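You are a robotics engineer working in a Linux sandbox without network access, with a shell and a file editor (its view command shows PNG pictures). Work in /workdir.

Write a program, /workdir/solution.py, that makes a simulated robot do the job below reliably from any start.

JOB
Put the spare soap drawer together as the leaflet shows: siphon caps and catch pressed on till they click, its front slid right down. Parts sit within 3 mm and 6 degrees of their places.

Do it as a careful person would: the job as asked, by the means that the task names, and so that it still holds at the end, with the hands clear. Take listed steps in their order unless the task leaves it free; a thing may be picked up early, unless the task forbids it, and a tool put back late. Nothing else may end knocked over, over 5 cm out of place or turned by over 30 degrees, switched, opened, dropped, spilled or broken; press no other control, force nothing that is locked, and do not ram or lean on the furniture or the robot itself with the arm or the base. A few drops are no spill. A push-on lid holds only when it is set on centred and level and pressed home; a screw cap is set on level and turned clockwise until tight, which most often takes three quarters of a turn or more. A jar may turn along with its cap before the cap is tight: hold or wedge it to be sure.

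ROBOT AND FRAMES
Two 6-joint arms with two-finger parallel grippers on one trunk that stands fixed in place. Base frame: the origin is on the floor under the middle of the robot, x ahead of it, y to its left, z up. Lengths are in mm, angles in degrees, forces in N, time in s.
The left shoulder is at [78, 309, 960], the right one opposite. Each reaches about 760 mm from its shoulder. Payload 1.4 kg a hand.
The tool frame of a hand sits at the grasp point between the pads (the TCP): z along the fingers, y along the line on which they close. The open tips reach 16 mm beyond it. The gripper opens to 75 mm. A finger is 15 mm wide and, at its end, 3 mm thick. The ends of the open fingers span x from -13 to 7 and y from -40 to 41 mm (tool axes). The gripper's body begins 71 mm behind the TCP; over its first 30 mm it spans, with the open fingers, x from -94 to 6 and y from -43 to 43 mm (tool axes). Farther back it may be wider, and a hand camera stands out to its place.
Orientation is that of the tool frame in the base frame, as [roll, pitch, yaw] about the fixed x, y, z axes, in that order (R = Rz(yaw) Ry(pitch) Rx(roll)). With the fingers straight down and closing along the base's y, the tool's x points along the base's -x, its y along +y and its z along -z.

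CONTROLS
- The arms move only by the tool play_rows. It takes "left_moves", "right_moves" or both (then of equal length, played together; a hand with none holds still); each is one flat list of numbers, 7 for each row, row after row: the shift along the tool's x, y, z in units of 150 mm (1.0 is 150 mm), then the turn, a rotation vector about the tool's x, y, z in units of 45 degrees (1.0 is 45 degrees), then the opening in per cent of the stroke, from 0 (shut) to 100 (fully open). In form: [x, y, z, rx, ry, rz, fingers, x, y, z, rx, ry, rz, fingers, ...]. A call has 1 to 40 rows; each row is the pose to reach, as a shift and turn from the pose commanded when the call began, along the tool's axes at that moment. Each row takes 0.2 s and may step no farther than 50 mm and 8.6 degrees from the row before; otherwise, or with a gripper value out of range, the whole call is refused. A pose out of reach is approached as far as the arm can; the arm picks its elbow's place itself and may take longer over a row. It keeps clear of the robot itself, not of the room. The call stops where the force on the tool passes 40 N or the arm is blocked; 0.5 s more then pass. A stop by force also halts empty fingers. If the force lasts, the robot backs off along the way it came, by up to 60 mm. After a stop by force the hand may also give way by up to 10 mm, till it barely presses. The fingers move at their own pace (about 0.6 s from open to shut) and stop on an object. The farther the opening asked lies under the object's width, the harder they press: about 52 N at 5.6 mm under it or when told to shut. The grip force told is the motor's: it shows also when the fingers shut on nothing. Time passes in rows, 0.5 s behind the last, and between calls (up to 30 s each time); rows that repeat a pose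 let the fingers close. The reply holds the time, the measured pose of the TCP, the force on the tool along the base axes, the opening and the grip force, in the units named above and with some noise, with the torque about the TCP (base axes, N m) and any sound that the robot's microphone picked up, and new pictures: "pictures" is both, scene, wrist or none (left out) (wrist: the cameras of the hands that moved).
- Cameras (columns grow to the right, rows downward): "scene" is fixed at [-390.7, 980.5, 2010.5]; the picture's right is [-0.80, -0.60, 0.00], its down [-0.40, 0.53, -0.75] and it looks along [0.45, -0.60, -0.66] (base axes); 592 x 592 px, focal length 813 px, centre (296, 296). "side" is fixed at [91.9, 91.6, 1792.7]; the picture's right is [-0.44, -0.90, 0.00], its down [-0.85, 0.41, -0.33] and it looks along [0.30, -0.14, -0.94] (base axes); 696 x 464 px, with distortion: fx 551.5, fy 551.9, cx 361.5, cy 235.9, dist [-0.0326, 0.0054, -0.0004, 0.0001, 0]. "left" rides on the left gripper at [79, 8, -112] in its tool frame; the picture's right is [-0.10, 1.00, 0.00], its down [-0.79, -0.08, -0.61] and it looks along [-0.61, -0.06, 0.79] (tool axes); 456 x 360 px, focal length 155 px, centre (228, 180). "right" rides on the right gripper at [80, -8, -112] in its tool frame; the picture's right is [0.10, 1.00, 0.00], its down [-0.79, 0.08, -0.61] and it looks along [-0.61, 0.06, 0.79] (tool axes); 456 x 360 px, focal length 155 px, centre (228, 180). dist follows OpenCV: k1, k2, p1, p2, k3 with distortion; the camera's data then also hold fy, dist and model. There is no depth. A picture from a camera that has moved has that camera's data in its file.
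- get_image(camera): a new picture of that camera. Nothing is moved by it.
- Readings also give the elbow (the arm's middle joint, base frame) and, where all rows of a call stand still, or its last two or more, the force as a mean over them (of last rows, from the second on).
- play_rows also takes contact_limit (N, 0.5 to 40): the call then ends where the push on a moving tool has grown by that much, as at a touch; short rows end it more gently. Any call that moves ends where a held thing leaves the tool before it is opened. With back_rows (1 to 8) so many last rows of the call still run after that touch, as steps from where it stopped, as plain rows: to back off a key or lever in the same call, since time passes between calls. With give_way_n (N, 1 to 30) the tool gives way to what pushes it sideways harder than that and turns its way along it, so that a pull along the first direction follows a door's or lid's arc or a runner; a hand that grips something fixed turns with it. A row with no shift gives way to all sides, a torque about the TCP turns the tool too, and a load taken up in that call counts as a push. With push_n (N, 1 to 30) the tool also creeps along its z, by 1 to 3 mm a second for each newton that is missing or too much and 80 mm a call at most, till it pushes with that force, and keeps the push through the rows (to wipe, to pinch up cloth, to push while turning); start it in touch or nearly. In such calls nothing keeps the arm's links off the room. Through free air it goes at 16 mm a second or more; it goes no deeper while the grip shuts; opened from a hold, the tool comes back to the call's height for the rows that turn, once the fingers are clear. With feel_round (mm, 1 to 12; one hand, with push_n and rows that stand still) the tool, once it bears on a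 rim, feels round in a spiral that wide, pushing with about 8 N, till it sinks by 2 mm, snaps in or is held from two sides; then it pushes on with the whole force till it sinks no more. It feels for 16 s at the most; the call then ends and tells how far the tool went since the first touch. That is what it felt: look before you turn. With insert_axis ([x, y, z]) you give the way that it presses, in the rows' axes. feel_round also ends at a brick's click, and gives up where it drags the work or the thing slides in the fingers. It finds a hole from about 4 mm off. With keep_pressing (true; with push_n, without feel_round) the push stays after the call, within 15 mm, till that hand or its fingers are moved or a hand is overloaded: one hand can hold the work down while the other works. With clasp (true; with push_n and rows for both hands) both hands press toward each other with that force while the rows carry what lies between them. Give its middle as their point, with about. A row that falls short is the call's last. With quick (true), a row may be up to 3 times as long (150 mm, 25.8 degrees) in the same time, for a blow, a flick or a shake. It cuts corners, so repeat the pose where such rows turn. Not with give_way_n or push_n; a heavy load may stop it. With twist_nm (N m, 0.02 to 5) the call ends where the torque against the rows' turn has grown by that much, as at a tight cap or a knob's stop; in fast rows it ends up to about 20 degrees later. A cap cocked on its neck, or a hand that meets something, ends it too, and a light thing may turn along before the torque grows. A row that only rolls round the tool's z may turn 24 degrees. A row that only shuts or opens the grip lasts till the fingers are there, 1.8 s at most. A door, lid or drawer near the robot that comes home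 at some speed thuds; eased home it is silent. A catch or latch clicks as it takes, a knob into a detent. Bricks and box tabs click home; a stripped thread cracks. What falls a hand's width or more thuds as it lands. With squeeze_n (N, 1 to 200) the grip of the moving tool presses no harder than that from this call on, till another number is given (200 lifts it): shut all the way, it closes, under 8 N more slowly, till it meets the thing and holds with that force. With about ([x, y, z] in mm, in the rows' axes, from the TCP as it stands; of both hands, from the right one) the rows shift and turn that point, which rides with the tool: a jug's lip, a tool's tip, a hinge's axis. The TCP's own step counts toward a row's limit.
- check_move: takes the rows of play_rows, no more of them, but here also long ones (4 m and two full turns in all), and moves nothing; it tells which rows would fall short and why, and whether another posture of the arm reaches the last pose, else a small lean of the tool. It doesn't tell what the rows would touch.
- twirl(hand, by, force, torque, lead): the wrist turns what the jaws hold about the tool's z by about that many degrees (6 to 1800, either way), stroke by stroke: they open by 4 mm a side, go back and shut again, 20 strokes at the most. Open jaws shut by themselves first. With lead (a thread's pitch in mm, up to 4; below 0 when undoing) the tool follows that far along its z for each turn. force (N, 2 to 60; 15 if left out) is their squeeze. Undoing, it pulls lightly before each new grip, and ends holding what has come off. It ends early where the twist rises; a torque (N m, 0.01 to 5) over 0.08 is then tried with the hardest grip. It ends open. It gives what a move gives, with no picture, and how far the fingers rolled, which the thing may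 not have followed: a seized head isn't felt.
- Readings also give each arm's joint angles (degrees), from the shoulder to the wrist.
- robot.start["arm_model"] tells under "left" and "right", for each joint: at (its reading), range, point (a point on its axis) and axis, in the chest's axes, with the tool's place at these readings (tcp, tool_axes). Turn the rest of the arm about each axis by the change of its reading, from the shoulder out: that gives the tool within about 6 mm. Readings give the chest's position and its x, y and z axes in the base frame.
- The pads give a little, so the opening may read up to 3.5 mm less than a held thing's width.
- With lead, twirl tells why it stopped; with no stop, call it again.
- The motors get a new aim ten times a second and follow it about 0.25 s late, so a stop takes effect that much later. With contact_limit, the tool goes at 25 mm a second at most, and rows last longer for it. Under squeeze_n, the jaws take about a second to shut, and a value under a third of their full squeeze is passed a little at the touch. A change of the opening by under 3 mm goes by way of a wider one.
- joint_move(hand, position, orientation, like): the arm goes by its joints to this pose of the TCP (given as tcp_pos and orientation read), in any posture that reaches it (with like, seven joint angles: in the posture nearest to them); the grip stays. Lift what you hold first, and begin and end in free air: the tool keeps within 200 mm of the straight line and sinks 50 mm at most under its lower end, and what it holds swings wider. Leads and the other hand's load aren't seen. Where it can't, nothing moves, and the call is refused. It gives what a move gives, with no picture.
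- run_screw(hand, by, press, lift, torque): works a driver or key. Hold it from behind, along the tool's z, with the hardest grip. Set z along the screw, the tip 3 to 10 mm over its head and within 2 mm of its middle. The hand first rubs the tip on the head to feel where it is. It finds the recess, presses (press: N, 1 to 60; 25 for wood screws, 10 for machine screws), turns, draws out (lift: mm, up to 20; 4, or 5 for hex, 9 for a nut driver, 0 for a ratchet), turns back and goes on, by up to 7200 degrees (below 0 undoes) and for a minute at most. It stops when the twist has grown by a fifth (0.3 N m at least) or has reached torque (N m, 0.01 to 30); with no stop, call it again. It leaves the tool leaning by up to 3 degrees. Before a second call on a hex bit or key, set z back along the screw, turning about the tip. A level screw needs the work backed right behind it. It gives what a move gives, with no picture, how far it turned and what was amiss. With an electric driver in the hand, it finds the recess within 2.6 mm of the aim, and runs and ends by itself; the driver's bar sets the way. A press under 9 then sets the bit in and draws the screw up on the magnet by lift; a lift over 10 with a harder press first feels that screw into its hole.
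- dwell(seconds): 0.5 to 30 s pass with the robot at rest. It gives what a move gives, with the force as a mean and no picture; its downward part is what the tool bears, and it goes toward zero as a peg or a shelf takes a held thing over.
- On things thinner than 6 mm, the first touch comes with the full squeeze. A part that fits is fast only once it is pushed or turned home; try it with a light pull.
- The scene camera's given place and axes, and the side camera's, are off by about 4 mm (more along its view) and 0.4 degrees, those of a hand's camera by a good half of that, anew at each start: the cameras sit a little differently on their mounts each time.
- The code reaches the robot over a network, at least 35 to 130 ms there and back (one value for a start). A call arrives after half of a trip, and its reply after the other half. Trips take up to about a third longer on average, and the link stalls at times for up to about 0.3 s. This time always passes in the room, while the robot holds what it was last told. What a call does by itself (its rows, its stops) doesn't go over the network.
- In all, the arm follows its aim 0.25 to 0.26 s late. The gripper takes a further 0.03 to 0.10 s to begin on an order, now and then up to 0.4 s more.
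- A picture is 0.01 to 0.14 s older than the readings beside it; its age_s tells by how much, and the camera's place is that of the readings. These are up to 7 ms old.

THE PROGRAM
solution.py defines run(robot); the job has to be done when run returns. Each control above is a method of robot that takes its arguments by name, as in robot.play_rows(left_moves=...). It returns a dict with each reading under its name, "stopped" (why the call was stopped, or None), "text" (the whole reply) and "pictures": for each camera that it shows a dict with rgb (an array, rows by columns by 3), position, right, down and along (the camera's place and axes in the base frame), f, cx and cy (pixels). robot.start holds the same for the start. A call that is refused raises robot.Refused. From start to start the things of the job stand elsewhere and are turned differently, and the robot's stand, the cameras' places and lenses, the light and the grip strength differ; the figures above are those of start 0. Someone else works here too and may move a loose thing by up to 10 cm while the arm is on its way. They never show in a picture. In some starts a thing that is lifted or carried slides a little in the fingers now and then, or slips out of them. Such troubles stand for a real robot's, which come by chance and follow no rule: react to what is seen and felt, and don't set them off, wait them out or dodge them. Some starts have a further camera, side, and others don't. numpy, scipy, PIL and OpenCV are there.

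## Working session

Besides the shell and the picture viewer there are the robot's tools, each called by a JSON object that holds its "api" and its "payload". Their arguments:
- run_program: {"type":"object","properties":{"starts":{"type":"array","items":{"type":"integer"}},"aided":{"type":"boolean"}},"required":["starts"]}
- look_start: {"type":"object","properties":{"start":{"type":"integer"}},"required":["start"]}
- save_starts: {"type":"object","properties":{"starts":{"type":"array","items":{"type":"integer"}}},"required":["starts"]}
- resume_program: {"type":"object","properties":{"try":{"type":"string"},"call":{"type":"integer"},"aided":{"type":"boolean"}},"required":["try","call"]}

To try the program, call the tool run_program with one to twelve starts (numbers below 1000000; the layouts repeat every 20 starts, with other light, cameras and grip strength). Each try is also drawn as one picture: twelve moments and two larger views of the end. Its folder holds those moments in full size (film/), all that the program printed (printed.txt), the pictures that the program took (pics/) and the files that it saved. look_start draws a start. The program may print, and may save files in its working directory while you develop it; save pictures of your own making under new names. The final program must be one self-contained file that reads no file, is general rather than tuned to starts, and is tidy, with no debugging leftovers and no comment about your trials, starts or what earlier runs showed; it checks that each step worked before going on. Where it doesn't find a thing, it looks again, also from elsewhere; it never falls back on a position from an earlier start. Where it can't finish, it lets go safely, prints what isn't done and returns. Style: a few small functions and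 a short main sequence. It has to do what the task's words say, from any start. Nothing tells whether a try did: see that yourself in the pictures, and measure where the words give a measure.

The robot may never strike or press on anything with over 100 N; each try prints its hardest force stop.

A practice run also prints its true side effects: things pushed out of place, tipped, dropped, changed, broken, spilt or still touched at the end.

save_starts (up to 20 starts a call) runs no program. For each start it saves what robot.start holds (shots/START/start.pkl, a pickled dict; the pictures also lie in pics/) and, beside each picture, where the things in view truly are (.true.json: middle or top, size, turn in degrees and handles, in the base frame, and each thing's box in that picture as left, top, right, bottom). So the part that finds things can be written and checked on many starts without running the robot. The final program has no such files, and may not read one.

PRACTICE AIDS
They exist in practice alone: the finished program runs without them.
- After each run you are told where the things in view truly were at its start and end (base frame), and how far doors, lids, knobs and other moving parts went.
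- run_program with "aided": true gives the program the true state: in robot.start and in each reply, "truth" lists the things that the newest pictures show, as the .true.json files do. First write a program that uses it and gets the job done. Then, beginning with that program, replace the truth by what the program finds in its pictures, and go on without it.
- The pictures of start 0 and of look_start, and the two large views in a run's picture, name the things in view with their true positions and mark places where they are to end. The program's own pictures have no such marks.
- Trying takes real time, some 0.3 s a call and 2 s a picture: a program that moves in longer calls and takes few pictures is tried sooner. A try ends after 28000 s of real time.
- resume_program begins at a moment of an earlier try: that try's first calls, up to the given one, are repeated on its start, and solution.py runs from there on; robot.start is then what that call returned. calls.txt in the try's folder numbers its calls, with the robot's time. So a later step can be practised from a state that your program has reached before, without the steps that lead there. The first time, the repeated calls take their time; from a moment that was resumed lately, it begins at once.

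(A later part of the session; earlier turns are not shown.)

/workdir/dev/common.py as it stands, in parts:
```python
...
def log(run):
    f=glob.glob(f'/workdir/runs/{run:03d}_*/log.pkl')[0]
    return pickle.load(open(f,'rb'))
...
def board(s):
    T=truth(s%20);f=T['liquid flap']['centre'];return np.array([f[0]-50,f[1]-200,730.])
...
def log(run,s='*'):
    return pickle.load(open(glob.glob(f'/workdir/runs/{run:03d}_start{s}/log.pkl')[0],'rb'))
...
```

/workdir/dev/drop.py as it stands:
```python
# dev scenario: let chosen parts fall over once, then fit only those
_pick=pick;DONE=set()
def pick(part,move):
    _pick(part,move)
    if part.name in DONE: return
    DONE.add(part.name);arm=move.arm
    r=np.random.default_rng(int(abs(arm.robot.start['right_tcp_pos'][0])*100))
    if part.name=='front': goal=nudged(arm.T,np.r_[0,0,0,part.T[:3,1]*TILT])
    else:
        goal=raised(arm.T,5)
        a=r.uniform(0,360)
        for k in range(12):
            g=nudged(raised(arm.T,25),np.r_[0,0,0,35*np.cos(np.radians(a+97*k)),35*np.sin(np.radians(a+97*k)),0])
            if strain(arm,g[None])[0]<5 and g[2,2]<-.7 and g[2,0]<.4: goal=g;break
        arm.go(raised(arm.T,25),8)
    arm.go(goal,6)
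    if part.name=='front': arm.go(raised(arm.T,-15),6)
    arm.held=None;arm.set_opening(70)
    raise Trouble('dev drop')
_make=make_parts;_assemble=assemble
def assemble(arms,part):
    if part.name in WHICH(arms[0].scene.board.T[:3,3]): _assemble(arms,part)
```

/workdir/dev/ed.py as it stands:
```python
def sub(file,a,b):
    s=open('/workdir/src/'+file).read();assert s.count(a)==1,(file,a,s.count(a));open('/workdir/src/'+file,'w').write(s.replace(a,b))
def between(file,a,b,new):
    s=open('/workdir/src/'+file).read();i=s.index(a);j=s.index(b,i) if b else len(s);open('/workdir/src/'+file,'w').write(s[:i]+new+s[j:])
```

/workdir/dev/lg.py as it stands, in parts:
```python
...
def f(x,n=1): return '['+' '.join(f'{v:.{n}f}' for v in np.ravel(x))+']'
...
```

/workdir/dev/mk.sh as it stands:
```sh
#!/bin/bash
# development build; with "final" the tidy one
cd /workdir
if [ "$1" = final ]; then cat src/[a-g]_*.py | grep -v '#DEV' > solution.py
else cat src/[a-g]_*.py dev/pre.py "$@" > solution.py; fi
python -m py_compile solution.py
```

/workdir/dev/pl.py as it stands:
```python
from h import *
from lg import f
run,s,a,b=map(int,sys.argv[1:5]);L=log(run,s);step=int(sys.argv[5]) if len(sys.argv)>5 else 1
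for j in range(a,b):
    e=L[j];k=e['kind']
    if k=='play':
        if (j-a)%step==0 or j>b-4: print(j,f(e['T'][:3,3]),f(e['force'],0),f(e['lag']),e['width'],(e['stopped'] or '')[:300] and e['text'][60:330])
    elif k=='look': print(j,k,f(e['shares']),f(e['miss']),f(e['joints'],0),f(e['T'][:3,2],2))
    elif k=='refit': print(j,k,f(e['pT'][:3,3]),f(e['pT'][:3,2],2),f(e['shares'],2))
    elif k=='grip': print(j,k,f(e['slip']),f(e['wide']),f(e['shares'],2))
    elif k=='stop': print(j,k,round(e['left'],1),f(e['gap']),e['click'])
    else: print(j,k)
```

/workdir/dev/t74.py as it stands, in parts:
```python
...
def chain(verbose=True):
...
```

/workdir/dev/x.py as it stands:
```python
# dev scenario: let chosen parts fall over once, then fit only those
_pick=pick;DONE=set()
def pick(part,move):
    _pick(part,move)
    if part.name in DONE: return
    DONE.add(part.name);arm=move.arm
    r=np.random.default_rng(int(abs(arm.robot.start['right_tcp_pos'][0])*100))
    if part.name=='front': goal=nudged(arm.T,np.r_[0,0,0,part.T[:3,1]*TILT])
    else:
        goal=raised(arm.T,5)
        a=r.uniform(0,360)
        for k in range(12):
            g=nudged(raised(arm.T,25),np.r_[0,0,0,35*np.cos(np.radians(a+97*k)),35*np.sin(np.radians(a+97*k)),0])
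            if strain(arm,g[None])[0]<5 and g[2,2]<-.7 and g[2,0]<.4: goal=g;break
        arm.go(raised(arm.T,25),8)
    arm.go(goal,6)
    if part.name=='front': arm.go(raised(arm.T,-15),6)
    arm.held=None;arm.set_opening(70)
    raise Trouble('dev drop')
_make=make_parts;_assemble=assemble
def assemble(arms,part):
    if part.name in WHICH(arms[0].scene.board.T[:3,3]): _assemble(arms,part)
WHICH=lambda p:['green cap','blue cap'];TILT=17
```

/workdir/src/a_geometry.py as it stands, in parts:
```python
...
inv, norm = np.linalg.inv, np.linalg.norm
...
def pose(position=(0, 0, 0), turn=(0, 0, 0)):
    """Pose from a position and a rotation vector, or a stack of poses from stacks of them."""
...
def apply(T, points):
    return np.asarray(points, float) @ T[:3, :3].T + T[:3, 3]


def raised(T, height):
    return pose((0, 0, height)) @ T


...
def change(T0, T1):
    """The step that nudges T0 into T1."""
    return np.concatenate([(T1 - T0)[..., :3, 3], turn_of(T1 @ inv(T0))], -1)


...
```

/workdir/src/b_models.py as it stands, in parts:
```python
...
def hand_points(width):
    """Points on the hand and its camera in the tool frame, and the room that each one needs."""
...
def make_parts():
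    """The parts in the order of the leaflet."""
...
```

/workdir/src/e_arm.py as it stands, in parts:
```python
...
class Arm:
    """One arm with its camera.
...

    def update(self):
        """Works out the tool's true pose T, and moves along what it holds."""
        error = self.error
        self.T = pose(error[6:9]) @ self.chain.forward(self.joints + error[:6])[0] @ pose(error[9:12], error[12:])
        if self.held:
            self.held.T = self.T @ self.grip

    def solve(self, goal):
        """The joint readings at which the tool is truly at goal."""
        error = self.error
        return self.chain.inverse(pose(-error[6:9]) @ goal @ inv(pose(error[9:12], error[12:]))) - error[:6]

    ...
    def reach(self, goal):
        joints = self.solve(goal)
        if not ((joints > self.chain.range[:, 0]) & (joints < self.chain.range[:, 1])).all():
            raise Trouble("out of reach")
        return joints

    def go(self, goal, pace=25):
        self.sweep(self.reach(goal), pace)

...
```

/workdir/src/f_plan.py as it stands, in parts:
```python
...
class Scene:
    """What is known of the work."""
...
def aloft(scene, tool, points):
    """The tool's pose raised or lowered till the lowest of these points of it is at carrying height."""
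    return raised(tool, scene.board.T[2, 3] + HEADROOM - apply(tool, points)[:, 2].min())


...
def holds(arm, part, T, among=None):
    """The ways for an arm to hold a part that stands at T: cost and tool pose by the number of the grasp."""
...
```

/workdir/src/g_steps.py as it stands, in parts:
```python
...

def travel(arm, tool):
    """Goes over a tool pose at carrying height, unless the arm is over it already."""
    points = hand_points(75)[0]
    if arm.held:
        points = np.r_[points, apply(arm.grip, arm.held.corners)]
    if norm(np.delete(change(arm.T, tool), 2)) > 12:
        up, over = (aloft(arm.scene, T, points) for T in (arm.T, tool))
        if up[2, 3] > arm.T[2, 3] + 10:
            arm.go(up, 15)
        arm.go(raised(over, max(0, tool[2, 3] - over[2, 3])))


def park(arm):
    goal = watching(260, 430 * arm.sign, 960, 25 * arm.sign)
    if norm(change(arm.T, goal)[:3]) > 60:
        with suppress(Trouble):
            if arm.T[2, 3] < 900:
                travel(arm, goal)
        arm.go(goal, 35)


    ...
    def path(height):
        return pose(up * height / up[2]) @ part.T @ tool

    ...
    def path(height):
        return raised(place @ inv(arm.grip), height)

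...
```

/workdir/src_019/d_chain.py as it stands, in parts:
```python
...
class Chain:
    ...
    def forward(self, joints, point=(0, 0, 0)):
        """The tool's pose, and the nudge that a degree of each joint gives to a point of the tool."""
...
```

```bash
cd /workdir/dev; python lg.py 25 '*' | cut -c1-330
```

```text
== start 10 t 487 cpu 173
 <3 board 0.73> F11green:0.74 F12blue :0.75 F14catch:0.76 F15front:0.86 F25cover:0.97t8
#28 green r4: TROUBLE65 dev drop F78green:0.64t87
#81 green r20 STOP: U104[-1.4 -0.0 -2.5]
#136 green l6: s220:-0.7* r225:0.53
#231 blue  r4: TROUBLE263 dev drop F276blue :0.58t87
== start 12 t 880 cpu 511
 <3 board 0.80> F11green:0.74 F12blue :0.80 F14catch:0.79 F15front:0.76 F24cover:0.96t6
#27 green r4: TROUBLE54 dev drop F70green:0.75t96
#73 green r9 STOP: L115[0.0 0.0][0.0 0.0 0.0]!6
#134 green r21 STOP:
#186 green l4: s256:0.2*
#267 blue  r4: TROUBLE300 dev drop F313blue :0.70t88
#316 blue  r7 STOP: L319[0.7 0.2][-1.0 -2.4 1.6]!2 U339[2.2 0.3 -1.8] L348[0.6 0.0][0.0 0.0 0.0]!6
#368 blue  r21 STOP: L371[0.5 0.0][0.0 0.0 0.0]!6
#424 blue  l5: s496:-0.2*
== start 14 t 1222 cpu 463
 <3 board 0.84> F11green:0.84 F12blue :0.73 F14catch:0.86 F15front:0.86 F24cover:0.96t6
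#27 green r5: TROUBLE54 dev drop F67green:0.68t96
#70 green r7 STOP:
#124 green r21 STOP: r138:0.50 L161[0.2 0.6][5.2 -12.3 -7.1]!6 r163:0.47
#173 green l3: L176[0.5 0.5][0.0 0.0 0.0]!6 r177:0.00 TROUBLE178 it is not where it was L186[0.5 0.3][0.0 0.0 0.0]!6 L188[0.5 0.5][0.0 0.0 0.0]!6 L190[0.5 0.4][0.0 0.0 0.0]!6 F191green:0.59
#194 green l3: L197[0.6 0.5][0.0 0.0 0.0]!6 TROUBLE207 a finger came down on something L215[0.5 0.4][0.0 0.0 0.0]!6 L217[0.5 0.5][0.0 0.0 0.0]!6 L219[0.5 0.5][0.0 0.0 0.0]!6 F220green:0.59
#223 green l3: L226[0.8 0.7][0.2 -15.1 0.1]!3 r227:0.53 TROUBLE236 a finger came down on something L244[0.6 0.6][4.8 2.5 0.0]!6 L246[0.7 0.5][1.8 -10.5 -0.7]!2 L248[0.6 0.5][0.8 -5.0 -1.3]!6 F249green:0.56t4
#252 green l3: L255[0.5 0.6][-2.7 -3.5 -0.2]!6 r256:0.51 r266:0.38 L279[0.7 0.5][0.0 0.0 0.0]!6 G280[4.3 6.7 2.6] r281:0.53 L291[0.6 0.4][0.0 0.0 0.0]!6 G292[0.9 7.6 -0.7] s348:-5.7 L353[0.7 0.5][2.5 -16.1 1.2]!6 s371:29.9 L376[0.6 0.5][3.2 0.3 1.6]!6 s426:-3.4 L432[0.6 0.5][2.1 -0.8 0.3]!6 s451:30.0 L455[0.6 0.5][1.9 0.5 0.8]!6
#675 green l9: r688:0.20 TROUBLE706 the fingers missed it L715[0.4 0.5][-3.8 -1.4 -0.1]!6 L717[0.7 0.5][-1.9 -1.6 0.9]!2 L719[0.6 0.5][-0.3 0.9 -3.9]!6 F720green:0.59
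#723 green l4: L726[0.4 0.5][0.0 0.0 0.0]!6 r727:0.00 TROUBLE728 it is not where it was
== start 9 t 1026 cpu 445
 <2 board 0.82> F10green:0.76 F11blue :0.76 F13catch:0.66 F14front:0.74 F23cover:0.97t7
#26 green r4: TROUBLE60 dev drop F76green:0.85t97
#79 green r7 STOP: L112[0.0 0.0][0.0 0.0 0.0]!6 G113[-0.7 3.0 1.7]
#130 green r21 STOP:
#184 green l3: r188:0.00 TROUBLE189 it is not where it was F202green:0.66t15
#205 green l3: TROUBLE231 the fingers missed it F245green:0.59t12
#248 green l4: r263:0.51 TROUBLE272 the fingers missed it F286green:0.54
#289 green l17: r293:0.52 r301:0.41 g318[2.1 -1.3 0.1] r319:0.53 g335[2.1 -1.1 0.2] s370:-7.0 r378:0.49 s407:-9.9 L416[0.4 0.5][0.0 0.0 0.0]!6 r418:0.45 s436:18.2 L441[0.5 0.9][18.3 -2.5 0.1]!6 r443:0.45 s472:-8.8 L477[0.6 0.9][-10.1 -3.7 1.4]!6 g478[2.0 -1.2 0.1] r479:0.48 s497:37.1 r506:0.53 s522:40.6 g529[2.2 -1.4 0.1] r530:0
```

View /workdir/runs/025_start14/film.png

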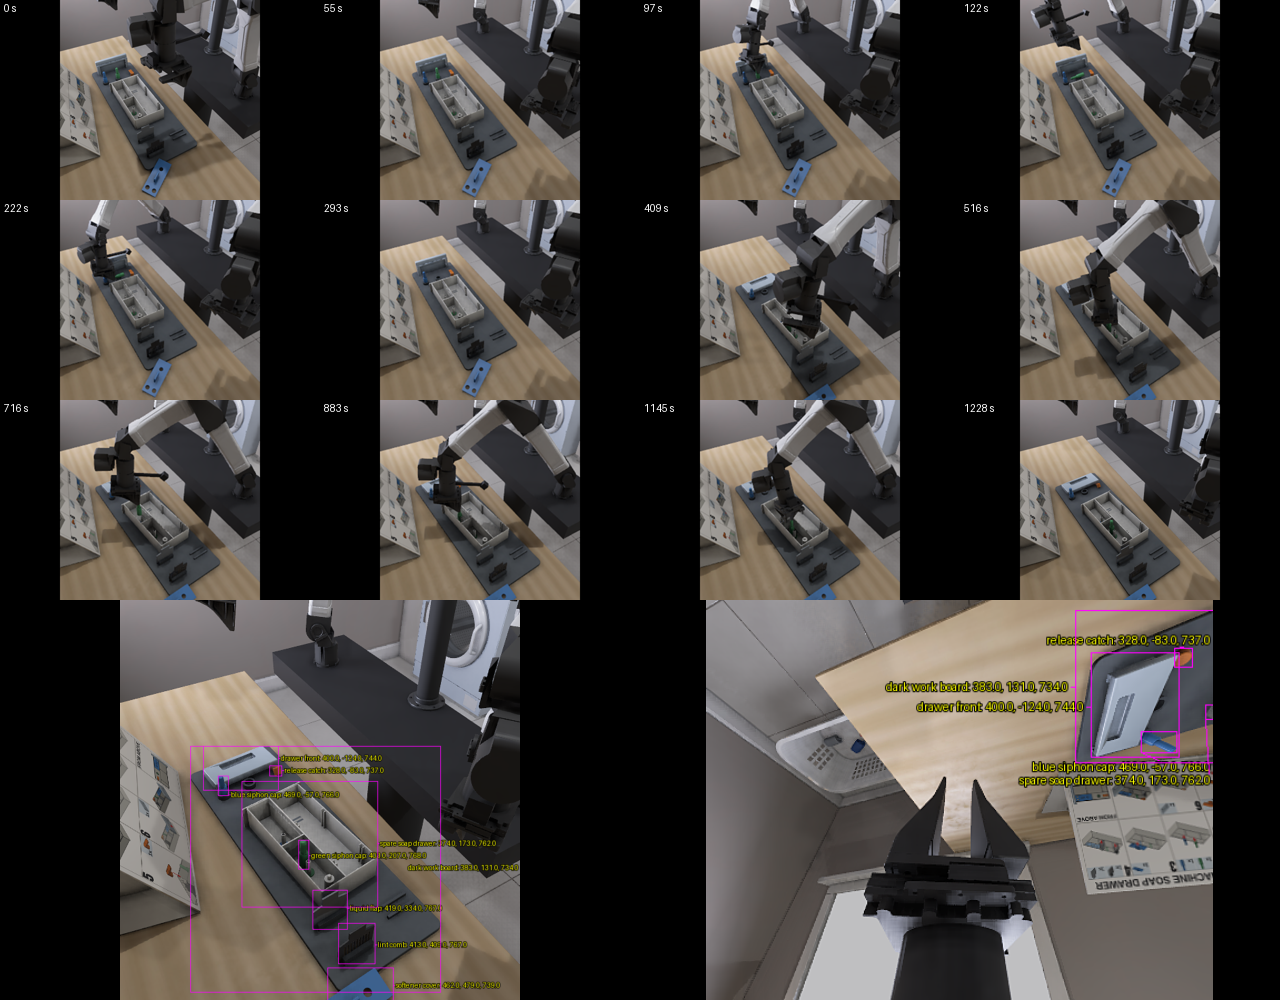

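```bash
cd /workdir/dev && python pl.py 25 14 150 165 | cut -c1-150; cat > t79.py <<'E'
from h import *
from lg import f
PARTS={p.name:p for p in make_parts()}
class R: pass
for run in map(int,sys.argv[1].split(',')):
  for d in sorted(glob.glob(f'/workdir/runs/{run:03d}_*')):
    s=d.split('start')[-1];L=log(run,s);r=R();r.start=L[0]['start'];sc=Scene();A={k:Arm(r,k,sc) for k in('right','left')};last={};out=[]
    for i,e in enumerate(L):
        if e['kind']!='play': continue
        p=last.get(e['side']);last[e['side']]=e
        if p is None or norm(e['T'][:2,3]-p['T'][:2,3])<25: continue
        a=A[e['side']];a.error=e['error'];pts=hand_points(75)[0]
        if e['held']: pts=np.r_[pts,apply(e['grip'],PARTS[e['held']].corners)]
        lo=[]
        for q in np.linspace(p['joints'],e['joints'],15):
            a.joints=q;a.update();lo.append(apply(a.T,pts)[:,2].min()-730)
        if min(lo)<85 and min(lo)<min(lo[0],lo[-1])-3 or min(lo)<70: out.append(f"#{i}{(e['held'] or '')[:3]}{f([lo[0],min(lo),lo[-1]],0)}")
    print(run,s,*out)
E
python t79.py 25,24,19
```

```text
150 [406.1 -384.1 739.8] [0 -2 5] [0.1 1.1 0.1 -2.4 2.9 0.4] 23.5 
151 settle
152 [405.9 -384.2 739.6] [-2 -0 5] [0.1 1.3 -0.0 -2.6 3.1 0.4] 23.5 
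153 [406.0 -383.7 741.1] [0 -1 0] [0.0 -0.0 0.3 -0.6 0.3 0.1] 23.6 
154 [406.7 -384.2 740.7] [0 -1 -0] [0.0 0.0 0.2 -0.2 0.3 0.1] 10.6 
155 shut
156 [406.7 -384.3 766.2] [1 -2 -3] [0.0 -0.9 0.3 0.3 0.1 -0.0] 10.6 
157 [405.7 -382.9 845.9] [0 0 -2] [-0.1 -1.0 -0.0 0.2 -0.0 -0.2] 10.6 
158 [481.2 -184.4 817.5] [-4 -9 6] [2.8 1.7 -0.4 -6.5 -6.5 4.2] 10.6 
159 [375.2 188.4 900.2] [-1 -1 0] [0.3 1.3 -0.6 0.2 1.3 -0.3] 10.6 
160 [380.7 200.1 856.7] [0 -0 4] [-0.0 2.8 0.3 1.8 0.5 -0.3] 10.6 
161 look [0.2 0.6] [5.2 -12.3 -7.1 -1.9 0.1 -6.4] [60 43 98 -24 103 15] [0.64 0.63 -0.44]
162 grip [0.8 0.3 -1.6 -0.6 0.0 -0.2] [13.7 0.4 -6.3 -2.8 9.7 -1.4] [0.47 0.52]
163 refit [410.9 189.2 784.8] [-0.04 -0.05 1.00] [0.47]
164 [399.1 182.0 846.3] [-1 -2 3] [0.5 3.2 -0.8 3.3 -0.7 0.0] 10.6 
25 10 #112gre[74 69 97]
25 12 #162gre[89 19 19] #163gre[19 9 18] #164gre[18 18 78] #397blu[89 26 26] #398blu[26 26 97]
25 14 #158gre[94 28 28] #159gre[28 28 108] #164gre[55 55 55]
25 9 #166gre[94 27 27] #167gre[27 17 26] #168gre[26 26 74] #315gre[94 76 95] #403gre[38 8 8] #587gre[92 75 99]
24 1 #256fro[90 33 90]
24 11 #103fro[92 51 96]
24 13 #173fro[93 21 97] #277fro[92 83 87]
24 2 #105fro[91 26 97]
24 6 #109fro[88 82 89]
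24 8
19 2000
19 2001
19 2004
19 2005
19 2006
19 2010
19 2011
19 2012
19 2013
19 2014
19 2015
19 2019
```

```bash
cd /workdir/dev && cat > e8.py <<'E'
from ed import *
sub('e_arm.py','''    def update(self):
        """Works out the tool's true pose T, and moves along what it holds."""
        error = self.error
        self.T = pose(error[6:9]) @ self.chain.forward(self.joints + error[:6])[0] @ pose(error[9:12], error[12:])
        if self.held:
            self.held.T = self.T @ self.grip
''','''    def update(self):
        """Works out the tool's pose T, and moves along what it holds."""
        self.T = self.locate(self.joints)
        if self.held:
            self.held.T = self.T @ self.grip

    def locate(self, joints):
        """Where the tool truly is at these joint readings."""
        error = self.error
        return pose(error[6:9]) @ self.chain.forward(joints + error[:6])[0] @ pose(error[9:12], error[12:])
''')
between('g_steps.py','def travel(','def park(','''def travel(arm, tool):
    """Goes over a tool pose at carrying height, unless the arm is over it already."""
    points = hand_points(75)[0]
    if arm.held:
        points = np.r_[points, apply(arm.grip, arm.held.corners)]
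    if norm(np.delete(change(arm.T, tool), 2)) > 12:
        up, over = (aloft(arm.scene, T, points) for T in (arm.T, tool))
        if up[2, 3] > arm.T[2, 3] + 10:
            arm.go(up, 15)
        goal = raised(over, max(0, tool[2, 3] - over[2, 3]))
        for T in arm.locate(np.linspace(arm.joints, arm.reach(goal), 9)[1:-1]):   # wide swings of the wrist would sag
            higher = aloft(arm.scene, T, points)
            if higher[2, 3] > T[2, 3] + 12:
                arm.go(higher)
        arm.go(goal)


''')
E
python e8.py; cat > t80.py <<'E'
from h import *
from lg import f
PARTS={p.name:p for p in make_parts()}
class R: pass
for run,s,i0,i1 in ((25,12,161,164),(25,12,396,398),(25,14,157,159),(25,9,165,168),(24,1,255,256),(24,11,102,103),(24,13,172,173),(24,2,104,105)):
    L=log(run,s);r=R();r.start=L[0]['start'];sc=Scene();sc.board.T=pose((0,0,730));p,e=L[i0],L[i1];a=Arm(r,e['side'],sc);a.error=e['error'];a.held=PARTS[e['held']];a.grip=e['grip']
    a.joints=a.aim=p['joints'];a.update();pts=np.r_[hand_points(75)[0],apply(a.grip,a.held.corners)];lo=[]
    def play(path):
        lo.append(min(apply(T,pts)[:,2].min()-730 for T in a.locate(np.array(path))));a.joints=a.aim=path[-1];a.update()
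    a.play=play
    try: travel(a,raised(e['T'],-60))
    except Trouble as t: print(t)
    print(run,s,f(lo,0))
E
python t80.py
```

```text
25 12 [94 100 99 99 99 99 99 99 99]
25 12 [95 99 99 99 99 99 99 99 99]
25 14 [95 99 99 99 99 99 99 99]
25 9 [95 99 99 99 99 99 99 99]
24 1 [95 99 99 99 99 99 99 99 99]
24 11 [94 99 99 99 99 99 100 100]
24 13 [100 99 99 99 99 99 99 99]
24 2 [92 98 99 99 99 99 100 100]
```

```bash
cd /workdir/dev && cat > e8.py <<'E'
from ed import *
sub('g_steps.py',"            if arm.T[2, 3] < 900:\n","            if arm.scene.board.T is not None:\n")
E
python e8.py; cd ..; (cat dev/drop.py; echo "WHICH=lambda p:['green cap'] if p[0]<410 else ['blue cap','catch'];TILT=17") > dev/x.py && dev/mk.sh dev/x.py
```

```text
(no output)
```

{"api": "run_program", "payload": {"starts": [9,14,15,16,17,18], "aided": true}}

```text
start 9: the program ran to its end; ended at 503 s after 230 calls; force stops 0; side effects: none; picture: runs/026_start9/film.png
truly, at the start (base frame, mm): softener cover middle [352.0, 304.0, 742.0], turned 100.0 degrees; liquid flap middle [435.0, 170.0, 767.0], turned -90.0 degrees; lint comb middle [435.0, 245.0, 767.0], turned -90.0 degrees; drawer front middle [385.0, -314.0, 769.0], turned -90.0 degrees; blue siphon cap middle [455.0, -230.0, 764.0], turned -90.0 degrees; green siphon cap middle [390.0, -230.0, 764.0], turned -90.0 degrees; release catch middle [308.0, -252.0, 739.0], turned -107.0 degrees; spare soap drawer middle [385.0, -22.0, 762.0], turned -90.0 degrees; dark work board middle [385.0, -30.0, 734.0], turned -90.0 degrees; drawer leaflet middle [626.0, -58.0, 853.0], turned -90.0 degrees
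truly, at the end (base frame, mm): softener cover middle [352.0, 304.0, 742.0], turned 100.0 degrees; liquid flap middle [435.0, 170.0, 767.0], turned -90.0 degrees; lint comb middle [435.0, 245.0, 767.0], turned -90.0 degrees; drawer front middle [385.0, -314.0, 769.0], turned -90.0 degrees; blue siphon cap middle [455.0, -230.0, 764.0], turned -90.0 degrees; green siphon cap middle [422.0, 30.0, 772.0], turned -72.0 degrees; release catch middle [308.0, -252.0, 739.0], turned -107.0 degrees

start 14: the program ran to its end; ended at 538 s after 265 calls; force stops 0; side effects: none; picture: runs/026_start14/film.png
truly, at the start (base frame, mm): softener cover middle [473.0, 378.0, 740.0], turned 34.0 degrees; liquid flap middle [435.0, 220.0, 767.0], turned -90.0 degrees; lint comb middle [435.0, 295.0, 767.0], turned -90.0 degrees; drawer front middle [385.0, -264.0, 769.0], turned -90.0 degrees; blue siphon cap middle [455.0, -180.0, 764.0], turned -90.0 degrees; green siphon cap middle [390.0, -180.0, 764.0], turned -90.0 degrees; release catch middle [315.0, -186.0, 739.0], turned -90.0 degrees; spare soap drawer middle [385.0, 29.0, 762.0], turned -90.0 degrees; dark work board middle [385.0, 20.0, 734.0], turned -90.0 degrees
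truly, at the end (base frame, mm): softener cover middle [473.0, 378.0, 740.0], turned 34.0 degrees; liquid flap middle [435.0, 220.0, 767.0], turned -90.0 degrees; lint comb middle [435.0, 295.0, 767.0], turned -90.0 degrees; drawer front middle [385.0, -264.0, 769.0], turned -90.0 degrees; blue siphon cap middle [455.0, -180.0, 764.0], turned -90.0 degrees; green siphon cap middle [422.0, 80.0, 772.0], turned -92.0 degrees; release catch middle [315.0, -186.0, 739.0], turned -90.0 degrees

start 15: the program ran to its end; ended at 546 s after 257 calls; force stops 0; side effects: none; picture: runs/026_start15/film.png
truly, at the start (base frame, mm): softener cover middle [285.0, 340.0, 751.0], turned -77.0 degrees; liquid flap middle [385.0, 270.0, 767.0], turned -90.0 degrees; lint comb middle [385.0, 345.0, 767.0], turned -90.0 degrees; drawer front middle [347.0, -240.0, 769.0], turned 84.0 degrees; blue siphon cap middle [405.0, -130.0, 764.0], turned -90.0 degrees; green siphon cap middle [359.0, -113.0, 764.0], turned 154.0 degrees; release catch middle [265.0, -136.0, 739.0], turned -90.0 degrees; spare soap drawer middle [335.0, 79.0, 762.0], turned -90.0 degrees; dark work board middle [335.0, 70.0, 734.0], turned -90.0 degrees; drawer leaflet middle [615.0, 114.0, 853.0], turned -102.0 degrees
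truly, at the end (base frame, mm): softener cover middle [285.0, 340.0, 751.0], turned -77.0 degrees; liquid flap middle [385.0, 270.0, 767.0], turned -90.0 degrees; lint comb middle [385.0, 345.0, 767.0], turned -90.0 degrees; drawer front middle [347.0, -240.0, 769.0], turned 84.0 degrees; blue siphon cap middle [405.0, -130.0, 764.0], turned -90.0 degrees; green siphon cap middle [372.0, 130.0, 772.0], turned -169.0 degrees; release catch middle [265.0, -136.0, 739.0], turned -90.0 degrees; spare soap drawer middle [335.0, 78.0, 762.0], turned -90.0 degrees; dark work board middle [335.0, 70.0, 734.0], turned -90.0 degrees

start 16: the program ran to its end; ended at 162 s after 65 calls; force stops 0; side effects: none; picture: runs/026_start16/film.png
truly, at the start (base frame, mm): softener cover middle [230.0, 265.0, 749.0], turned -110.0 degrees; liquid flap middle [385.0, 220.0, 767.0], turned -90.0 degrees; lint comb middle [385.0, 295.0, 767.0], turned -90.0 degrees; drawer front middle [325.0, -283.0, 769.0], turned 89.0 degrees; blue siphon cap middle [405.0, -180.0, 764.0], turned -90.0 degrees; green siphon cap middle [340.0, -180.0, 764.0], turned -90.0 degrees; release catch middle [265.0, -186.0, 739.0], turned -90.0 degrees; spare soap drawer middle [335.0, 29.0, 762.0], turned -90.0 degrees; dark work board middle [335.0, 20.0, 734.0], turned -90.0 degrees; drawer leaflet middle [586.0, -56.0, 853.0], turned -95.0 degrees
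truly, at the end (base frame, mm): softener cover middle [230.0, 265.0, 749.0], turned -110.0 degrees; liquid flap middle [385.0, 220.0, 767.0], turned -90.0 degrees; lint comb middle [385.0, 295.0, 767.0], turned -90.0 degrees; drawer front middle [325.0, -283.0, 769.0], turned 89.0 degrees; blue siphon cap middle [405.0, -180.0, 764.0], turned -90.0 degrees; green siphon cap middle [280.0, -213.0, 740.0], turned -58.0 degrees; release catch middle [265.0, -186.0, 739.0], turned -92.0 degrees; spare soap drawer middle [335.0, 29.0, 762.0], turned -90.0 degrees
Stopped: no grasp brings the green cap to its place. Not fitted: green cap, blue cap, cover, comb, flap, catch, front

start 17: the program ran to its end; ended at 255 s after 126 calls; force stops 0; side effects: none; picture: runs/026_start17/film.png
truly, at the start (base frame, mm): softener cover middle [344.0, 293.0, 750.0], turned -99.0 degrees; liquid flap middle [435.0, 220.0, 767.0], turned -90.0 degrees; lint comb middle [435.0, 295.0, 767.0], turned -90.0 degrees; drawer front middle [385.0, -264.0, 769.0], turned -90.0 degrees; blue siphon cap middle [455.0, -180.0, 764.0], turned -90.0 degrees; green siphon cap middle [363.0, -174.0, 764.0], turned 24.0 degrees; release catch middle [315.0, -186.0, 739.0], turned -90.0 degrees; spare soap drawer middle [385.0, 29.0, 762.0], turned -90.0 degrees; dark work board middle [385.0, 20.0, 734.0], turned -90.0 degrees; drawer leaflet middle [671.0, 26.0, 853.0], turned -101.0 degrees
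truly, at the end (base frame, mm): softener cover middle [344.0, 293.0, 750.0], turned -99.0 degrees; liquid flap middle [435.0, 220.0, 767.0], turned -90.0 degrees; lint comb middle [435.0, 295.0, 767.0], turned -90.0 degrees; drawer front middle [385.0, -264.0, 769.0], turned -90.0 degrees; blue siphon cap middle [455.0, -180.0, 764.0], turned -90.0 degrees; green siphon cap middle [422.0, 80.0, 772.0], turned 37.0 degrees; release catch middle [315.0, -186.0, 739.0], turned -90.0 degrees

start 18: the program ran to its end; ended at 501 s after 235 calls; force stops 0; side effects: none; picture: runs/026_start18/film.png
truly, at the start (base frame, mm): softener cover middle [403.0, 223.0, 739.0], turned -10.0 degrees; liquid flap middle [385.0, 70.0, 767.0], turned -90.0 degrees; lint comb middle [385.0, 145.0, 767.0], turned -90.0 degrees; drawer front middle [335.0, -414.0, 769.0], turned -90.0 degrees; blue siphon cap middle [405.0, -330.0, 764.0], turned -90.0 degrees; green siphon cap middle [340.0, -330.0, 764.0], turned -90.0 degrees; release catch middle [265.0, -337.0, 739.0], turned -90.0 degrees; spare soap drawer middle [335.0, -122.0, 762.0], turned -90.0 degrees; dark work board middle [335.0, -130.0, 734.0], turned -90.0 degrees; drawer leaflet middle [604.0, -56.0, 853.0], turned -93.0 degrees
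truly, at the end (base frame, mm): softener cover middle [403.0, 223.0, 739.0], turned -10.0 degrees; liquid flap middle [385.0, 70.0, 767.0], turned -90.0 degrees; lint comb middle [385.0, 145.0, 767.0], turned -90.0 degrees; drawer front middle [335.0, -414.0, 769.0], turned -90.0 degrees; blue siphon cap middle [405.0, -330.0, 764.0], turned -90.0 degrees; green siphon cap middle [372.0, -70.0, 772.0], turned -153.0 degrees; release catch middle [265.0, -337.0, 739.0], turned -90.0 degrees; spare soap drawer middle [335.0, -122.0, 762.0], turned -90.0 degrees; dark work board middle [335.0, -130.0, 734.0], turned -90.0 degrees
```

```bash
cd /workdir && dev/mk.sh && cat > dev/ck.py <<'E'
# check pasted tool output is not available here; judge from the log's last truth (aided runs)
E
rm dev/ck.py
```

```text
(no output)
```

{"api": "run_program", "payload": {"starts": [3002,3003,3007,3008,3009,3016,3017,3018,3020,3033,3021,3030], "aided": true}}

```text
start 3002: the program ran to its end; ended at 1002 s after 623 calls; force stops 0; side effects: none; picture: runs/027_start3002/film.png
truly, at the start (base frame, mm): softener cover middle [262.0, 68.0, 741.0], turned 81.0 degrees; liquid flap middle [435.0, 120.0, 767.0], turned -90.0 degrees; lint comb middle [435.0, 195.0, 767.0], turned -90.0 degrees; drawer front middle [383.0, -377.0, 769.0], turned 98.0 degrees; blue siphon cap middle [455.0, -280.0, 764.0], turned -90.0 degrees; green siphon cap middle [390.0, -280.0, 764.0], turned -90.0 degrees; release catch middle [317.0, -280.0, 739.0], turned 144.0 degrees; spare soap drawer middle [385.0, -72.0, 762.0], turned -90.0 degrees; dark work board middle [385.0, -80.0, 734.0], turned -90.0 degrees; drawer leaflet middle [658.0, -27.0, 853.0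], turned -88.0 degrees
truly, at the end (base frame, mm): softener cover middle [423.0, -135.0, 790.0], turned -90.0 degrees; liquid flap middle [360.0, -101.0, 771.0], turned -90.0 degrees; lint comb middle [359.0, 19.0, 771.0], turned -90.0 degrees; drawer front middle [386.0, -208.0, 770.0], turned -90.0 degrees; blue siphon cap middle [423.0, -105.0, 772.0], turned -71.0 degrees; green siphon cap middle [423.0, -20.0, 772.0], turned -9.0 degrees; release catch middle [422.0, 32.0, 794.0], turned -90.0 degrees; spare soap drawer middle [386.0, -72.0, 762.0], turned -90.0 degrees; dark work board middle [385.0, -80.0, 734.0], turned -90.0 degrees

start 3003: the program ran to its end; ended at 925 s after 569 calls; force stops 0; side effects: none; picture: runs/027_start3003/film.png
truly, at the start (base frame, mm): softener cover middle [234.0, 383.0, 744.0], turned -128.0 degrees; liquid flap middle [385.0, 270.0, 767.0], turned -90.0 degrees; lint comb middle [385.0, 345.0, 767.0], turned -90.0 degrees; drawer front middle [348.0, -231.0, 769.0], turned -56.0 degrees; blue siphon cap middle [405.0, -130.0, 764.0], turned -90.0 degrees; green siphon cap middle [340.0, -130.0, 764.0], turned -90.0 degrees; release catch middle [273.0, -117.0, 739.0], turned -84.0 degrees; spare soap drawer middle [335.0, 78.0, 762.0], turned -90.0 degrees; dark work board middle [335.0, 70.0, 734.0], turned -90.0 degrees; drawer leaflet middle [608.0, 158.0, 853.0], turned -95.0 degrees
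truly, at the end (base frame, mm): softener cover middle [372.0, 17.0, 790.0], turned -90.0 degrees; liquid flap middle [310.0, 50.0, 771.0], turned -90.0 degrees; lint comb middle [309.0, 170.0, 771.0], turned -90.0 degrees; drawer front middle [337.0, -57.0, 770.0], turned -90.0 degrees; blue siphon cap middle [373.0, 46.0, 772.0], turned -75.0 degrees; green siphon cap middle [372.0, 131.0, 772.0], turned -60.0 degrees; release catch middle [372.0, 183.0, 794.0], turned -90.0 degrees; spare soap drawer middle [336.0, 79.0, 762.0], turned -90.0 degrees; dark work board middle [335.0, 70.0, 734.0], turned -90.0 degrees

start 3007: the program ran to its end; ended at 1345 s after 853 calls; force stops 0; side effects: none; picture: runs/027_start3007/film.png
truly, at the start (base frame, mm): softener cover middle [468.0, 407.0, 741.0], turned 165.0 degrees; liquid flap middle [435.0, 270.0, 767.0], turned -90.0 degrees; lint comb middle [435.0, 345.0, 767.0], turned -90.0 degrees; drawer front middle [392.0, -230.0, 769.0], turned -147.0 degrees; blue siphon cap middle [455.0, -130.0, 764.0], turned -90.0 degrees; green siphon cap middle [390.0, -130.0, 764.0], turned -90.0 degrees; release catch middle [315.0, -136.0, 739.0], turned -90.0 degrees; spare soap drawer middle [385.0, 79.0, 762.0], turned -90.0 degrees; dark work board middle [385.0, 70.0, 734.0], turned -90.0 degrees; drawer leaflet middle [661.0, 62.0, 853.0], turned -85.0 degrees
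truly, at the end (base frame, mm): softener cover middle [424.0, 17.0, 790.0], turned -90.0 degrees; liquid flap middle [360.0, 51.0, 771.0], turned -90.0 degrees; lint comb middle [360.0, 171.0, 771.0], turned -90.0 degrees; drawer front middle [386.0, -57.0, 770.0], turned -90.0 degrees; blue siphon cap middle [423.0, 46.0, 772.0], turned -62.0 degrees; green siphon cap middle [423.0, 131.0, 772.0], turned -42.0 degrees; release catch middle [423.0, 183.0, 794.0], turned -91.0 degrees; spare soap drawer middle [386.0, 80.0, 762.0], turned -90.0 degrees; dark work board middle [385.0, 70.0, 734.0], turned -90.0 degrees

start 3008: the program ran to its end; ended at 829 s after 513 calls; force stops 0; side effects: none; picture: runs/027_start3008/film.png
truly, at the start (base frame, mm): softener cover middle [236.0, 14.0, 734.0], turned 90.0 degrees; liquid flap middle [435.0, 170.0, 767.0], turned -90.0 degrees; lint comb middle [435.0, 245.0, 767.0], turned -90.0 degrees; drawer front middle [385.0, -314.0, 769.0], turned -90.0 degrees; blue siphon cap middle [455.0, -230.0, 764.0], turned -90.0 degrees; green siphon cap middle [390.0, -230.0, 764.0], turned -90.0 degrees; release catch middle [315.0, -237.0, 739.0], turned -90.0 degrees; spare soap drawer middle [385.0, -22.0, 762.0], turned -90.0 degrees; dark work board middle [385.0, -30.0, 734.0], turned -90.0 degrees; drawer leaflet middle [662.0, -91.0, 853.0], turned -103.0 degrees
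truly, at the end (base frame, mm): softener cover middle [422.0, -83.0, 790.0], turned -90.0 degrees; liquid flap middle [360.0, -50.0, 771.0], turned -90.0 degrees; lint comb middle [359.0, 70.0, 771.0], turned -90.0 degrees; drawer front middle [387.0, -157.0, 770.0], turned -90.0 degrees; blue siphon cap middle [423.0, -55.0, 772.0], turned -71.0 degrees; green siphon cap middle [422.0, 30.0, 772.0], turned -59.0 degrees; release catch middle [422.0, 83.0, 794.0], turned -89.0 degrees

start 3009: the program ran to its end; ended at 887 s after 549 calls; force stops 0; side effects: none; picture: runs/027_start3009/film.png
truly, at the start (base frame, mm): softener cover middle [352.0, 304.0, 742.0], turned 100.0 degrees; liquid flap middle [435.0, 170.0, 767.0], turned -90.0 degrees; lint comb middle [435.0, 245.0, 767.0], turned -90.0 degrees; drawer front middle [385.0, -314.0, 769.0], turned -90.0 degrees; blue siphon cap middle [455.0, -230.0, 764.0], turned -90.0 degrees; green siphon cap middle [390.0, -230.0, 764.0], turned -90.0 degrees; release catch middle [308.0, -252.0, 739.0], turned -107.0 degrees; spare soap drawer middle [385.0, -22.0, 762.0], turned -90.0 degrees; dark work board middle [385.0, -30.0, 734.0], turned -90.0 degrees; drawer leaflet middle [626.0, -58.0, 853.0], turned -90.0 degrees
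truly, at the end (base frame, mm): softener cover middle [423.0, -86.0, 790.0], turned -90.0 degrees; liquid flap middle [360.0, -52.0, 771.0], turned -90.0 degrees; lint comb middle [360.0, 69.0, 771.0], turned -90.0 degrees; drawer front middle [387.0, -159.0, 770.0], turned -90.0 degrees; blue siphon cap middle [423.0, -56.0, 772.0], turned -64.0 degrees; green siphon cap middle [423.0, 29.0, 772.0], turned -62.0 degrees; release catch middle [423.0, 82.0, 794.0], turned -90.0 degrees

start 3016: the program ran to its end; ended at 924 s after 565 calls; force stops 0; side effects: none; picture: runs/027_start3016/film.png
truly, at the start (base frame, mm): softener cover middle [230.0, 265.0, 749.0], turned -110.0 degrees; liquid flap middle [385.0, 220.0, 767.0], turned -90.0 degrees; lint comb middle [385.0, 295.0, 767.0], turned -90.0 degrees; drawer front middle [325.0, -283.0, 769.0], turned 89.0 degrees; blue siphon cap middle [405.0, -180.0, 764.0], turned -90.0 degrees; green siphon cap middle [340.0, -180.0, 764.0], turned -90.0 degrees; release catch middle [265.0, -186.0, 739.0], turned -90.0 degrees; spare soap drawer middle [335.0, 29.0, 762.0], turned -90.0 degrees; dark work board middle [335.0, 20.0, 734.0], turned -90.0 degrees; drawer leaflet middle [586.0, -56.0, 853.0], turned -95.0 degrees
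truly, at the end (base frame, mm): softener cover middle [372.0, -33.0, 790.0], turned -90.0 degrees; liquid flap middle [308.0, 0.0, 771.0], turned -90.0 degrees; lint comb middle [309.0, 121.0, 771.0], turned -90.0 degrees; drawer front middle [338.0, -114.0, 769.0], turned 90.0 degrees; blue siphon cap middle [372.0, -4.0, 772.0], turned -64.0 degrees; green siphon cap middle [372.0, 81.0, 772.0], turned -65.0 degrees; release catch middle [372.0, 133.0, 794.0], turned -92.0 degrees

start 3017: the program ran to its end; ended at 774 s after 485 calls; force stops 0; side effects: none; picture: runs/027_start3017/film.png
truly, at the start (base frame, mm): softener cover middle [344.0, 293.0, 750.0], turned -99.0 degrees; liquid flap middle [435.0, 220.0, 767.0], turned -90.0 degrees; lint comb middle [435.0, 295.0, 767.0], turned -90.0 degrees; drawer front middle [385.0, -264.0, 769.0], turned -90.0 degrees; blue siphon cap middle [455.0, -180.0, 764.0], turned -90.0 degrees; green siphon cap middle [363.0, -174.0, 764.0], turned 23.0 degrees; release catch middle [315.0, -187.0, 739.0], turned -90.0 degrees
truly, at the end (base frame, mm): softener cover middle [422.0, -34.0, 790.0], turned -90.0 degrees; liquid flap middle [358.0, 0.0, 771.0], turned -90.0 degrees; lint comb middle [359.0, 120.0, 771.0], turned -90.0 degrees; drawer front middle [385.0, -107.0, 770.0], turned -90.0 degrees; blue siphon cap middle [422.0, -4.0, 772.0], turned -62.0 degrees; green siphon cap middle [422.0, 81.0, 772.0], turned 51.0 degrees; release catch middle [422.0, 133.0, 794.0], turned -90.0 degrees

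start 3018: the program ran to its end; ended at 829 s after 513 calls; force stops 0; side effects: none; picture: runs/027_start3018/film.png
truly, at the start (base frame, mm): softener cover middle [403.0, 223.0, 739.0], turned -10.0 degrees; liquid flap middle [385.0, 70.0, 767.0], turned -90.0 degrees; lint comb middle [385.0, 145.0, 767.0], turned -90.0 degrees; drawer front middle [335.0, -414.0, 769.0], turned -90.0 degrees; blue siphon cap middle [405.0, -330.0, 764.0], turned -90.0 degrees; green siphon cap middle [340.0, -330.0, 764.0], turned -90.0 degrees; release catch middle [265.0, -337.0, 739.0], turned -90.0 degrees; spare soap drawer middle [335.0, -122.0, 762.0], turned -90.0 degrees; dark work board middle [335.0, -130.0, 734.0], turned -90.0 degrees; drawer leaflet middle [604.0, -56.0, 853.0], turned -93.0 degrees
truly, at the end (base frame, mm): softener cover middle [374.0, -187.0, 790.0], turned -90.0 degrees; liquid flap middle [309.0, -152.0, 771.0], turned -90.0 degrees; lint comb middle [309.0, -32.0, 771.0], turned -90.0 degrees; drawer front middle [337.0, -259.0, 770.0], turned -90.0 degrees; blue siphon cap middle [373.0, -157.0, 772.0], turned -57.0 degrees; green siphon cap middle [373.0, -72.0, 772.0], turned -53.0 degrees; release catch middle [373.0, -19.0, 794.0], turned -90.0 degrees; spare soap drawer middle [336.0, -123.0, 762.0], turned -90.0 degrees; dark work board middle [335.0, -130.0, 734.0], turned -90.0 degrees

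start 3020: the program ran to its end; ended at 1213 s after 757 calls; force stops 0; side effects: none; picture: runs/027_start3020/film.png
truly, at the start (base frame, mm): softener cover middle [441.0, 189.0, 751.0], turned -112.0 degrees; liquid flap middle [535.0, 120.0, 767.0], turned -90.0 degrees; lint comb middle [535.0, 195.0, 767.0], turned -90.0 degrees; drawer front middle [478.0, -385.0, 769.0], turned 46.0 degrees; blue siphon cap middle [534.0, -294.0, 764.0], turned 83.0 degrees; green siphon cap middle [490.0, -280.0, 764.0], turned -90.0 degrees; release catch middle [415.0, -287.0, 739.0], turned -90.0 degrees
truly, at the end (base frame, mm): softener cover middle [522.0, -135.0, 790.0], turned -90.0 degrees; liquid flap middle [458.0, -101.0, 771.0], turned -90.0 degrees; lint comb middle [459.0, 19.0, 771.0], turned -90.0 degrees; drawer front middle [483.0, -208.0, 770.0], turned -90.0 degrees; blue siphon cap middle [521.0, -106.0, 772.0], turned 96.0 degrees; green siphon cap middle [521.0, -21.0, 772.0], turned -68.0 degrees; release catch middle [522.0, 32.0, 794.0], turned -91.0 degrees

start 3033: the program ran to its end; ended at 1042 s after 623 calls; force stops 0; side effects: none; picture: runs/027_start3033/film.png
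truly, at the start (base frame, mm): softener cover middle [522.0, 287.0, 740.0], turned 122.0 degrees; liquid flap middle [485.0, 120.0, 767.0], turned -90.0 degrees; lint comb middle [485.0, 195.0, 767.0], turned -90.0 degrees; drawer front middle [435.0, -364.0, 769.0], turned -90.0 degrees; blue siphon cap middle [505.0, -280.0, 764.0], turned -90.0 degrees; green siphon cap middle [440.0, -280.0, 764.0], turned -90.0 degrees; release catch middle [389.0, -288.0, 739.0], turned 29.0 degrees
truly, at the end (base frame, mm): softener cover middle [474.0, -135.0, 790.0], turned -90.0 degrees; liquid flap middle [410.0, -101.0, 771.0], turned -90.0 degrees; lint comb middle [410.0, 19.0, 771.0], turned -90.0 degrees; drawer front middle [437.0, -208.0, 770.0], turned -90.0 degrees; blue siphon cap middle [473.0, -105.0, 772.0], turned -68.0 degrees; green siphon cap middle [473.0, -20.0, 772.0], turned -72.0 degrees; release catch middle [473.0, 32.0, 794.0], turned -90.0 degrees

start 3021: the program ran to its end; ended at 984 s after 595 calls; force stops 0; side effects: none; picture: runs/027_start3021/film.png
truly, at the start (base frame, mm): softener cover middle [267.0, 222.0, 743.0], turned 70.0 degrees; liquid flap middle [435.0, 120.0, 767.0], turned -90.0 degrees; lint comb middle [435.0, 195.0, 767.0], turned -90.0 degrees; drawer front middle [385.0, -364.0, 769.0], turned -90.0 degrees; blue siphon cap middle [455.0, -280.0, 764.0], turned -90.0 degrees; green siphon cap middle [390.0, -280.0, 764.0], turned -90.0 degrees; release catch middle [344.0, -295.0, 739.0], turned 113.0 degrees
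truly, at the end (base frame, mm): softener cover middle [421.0, -134.0, 790.0], turned -90.0 degrees; liquid flap middle [359.0, -101.0, 771.0], turned -90.0 degrees; lint comb middle [359.0, 19.0, 771.0], turned -90.0 degrees; drawer front middle [386.0, -209.0, 770.0], turned -90.0 degrees; blue siphon cap middle [422.0, -105.0, 772.0], turned -62.0 degrees; green siphon cap middle [422.0, -20.0, 772.0], turned -43.0 degrees; release catch middle [422.0, 32.0, 794.0], turned -90.0 degrees; spare soap drawer middle [385.0, -72.0, 762.0], turned -90.0 degrees; dark work board middle [385.0, -80.0, 734.0], turned -90.0 degrees

start 3030: the program ran to its end; ended at 907 s after 548 calls; force stops 0; side effects: none; picture: runs/027_start3030/film.png
truly, at the start (base frame, mm): softener cover middle [432.0, 218.0, 740.0], turned -22.0 degrees; liquid flap middle [485.0, 70.0, 767.0], turned -90.0 degrees; lint comb middle [485.0, 145.0, 767.0], turned -90.0 degrees; drawer front middle [435.0, -414.0, 769.0], turned -90.0 degrees; blue siphon cap middle [505.0, -330.0, 764.0], turned -90.0 degrees; green siphon cap middle [412.0, -334.0, 764.0], turned -76.0 degrees; release catch middle [365.0, -337.0, 739.0], turned -90.0 degrees
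truly, at the end (base frame, mm): softener cover middle [473.0, -184.0, 790.0], turned -90.0 degrees; liquid flap middle [410.0, -150.0, 771.0], turned -90.0 degrees; lint comb middle [410.0, -31.0, 771.0], turned -90.0 degrees; drawer front middle [436.0, -258.0, 770.0], turned -90.0 degrees; blue siphon cap middle [473.0, -155.0, 772.0], turned -79.0 degrees; green siphon cap middle [473.0, -70.0, 772.0], turned -46.0 degrees; release catch middle [473.0, -18.0, 794.0], turned -90.0 degrees; spare soap drawer middle [436.0, -122.0, 762.0], turned -90.0 degrees; dark work board middle [435.0, -130.0, 734.0], turned -90.0 degrees
```

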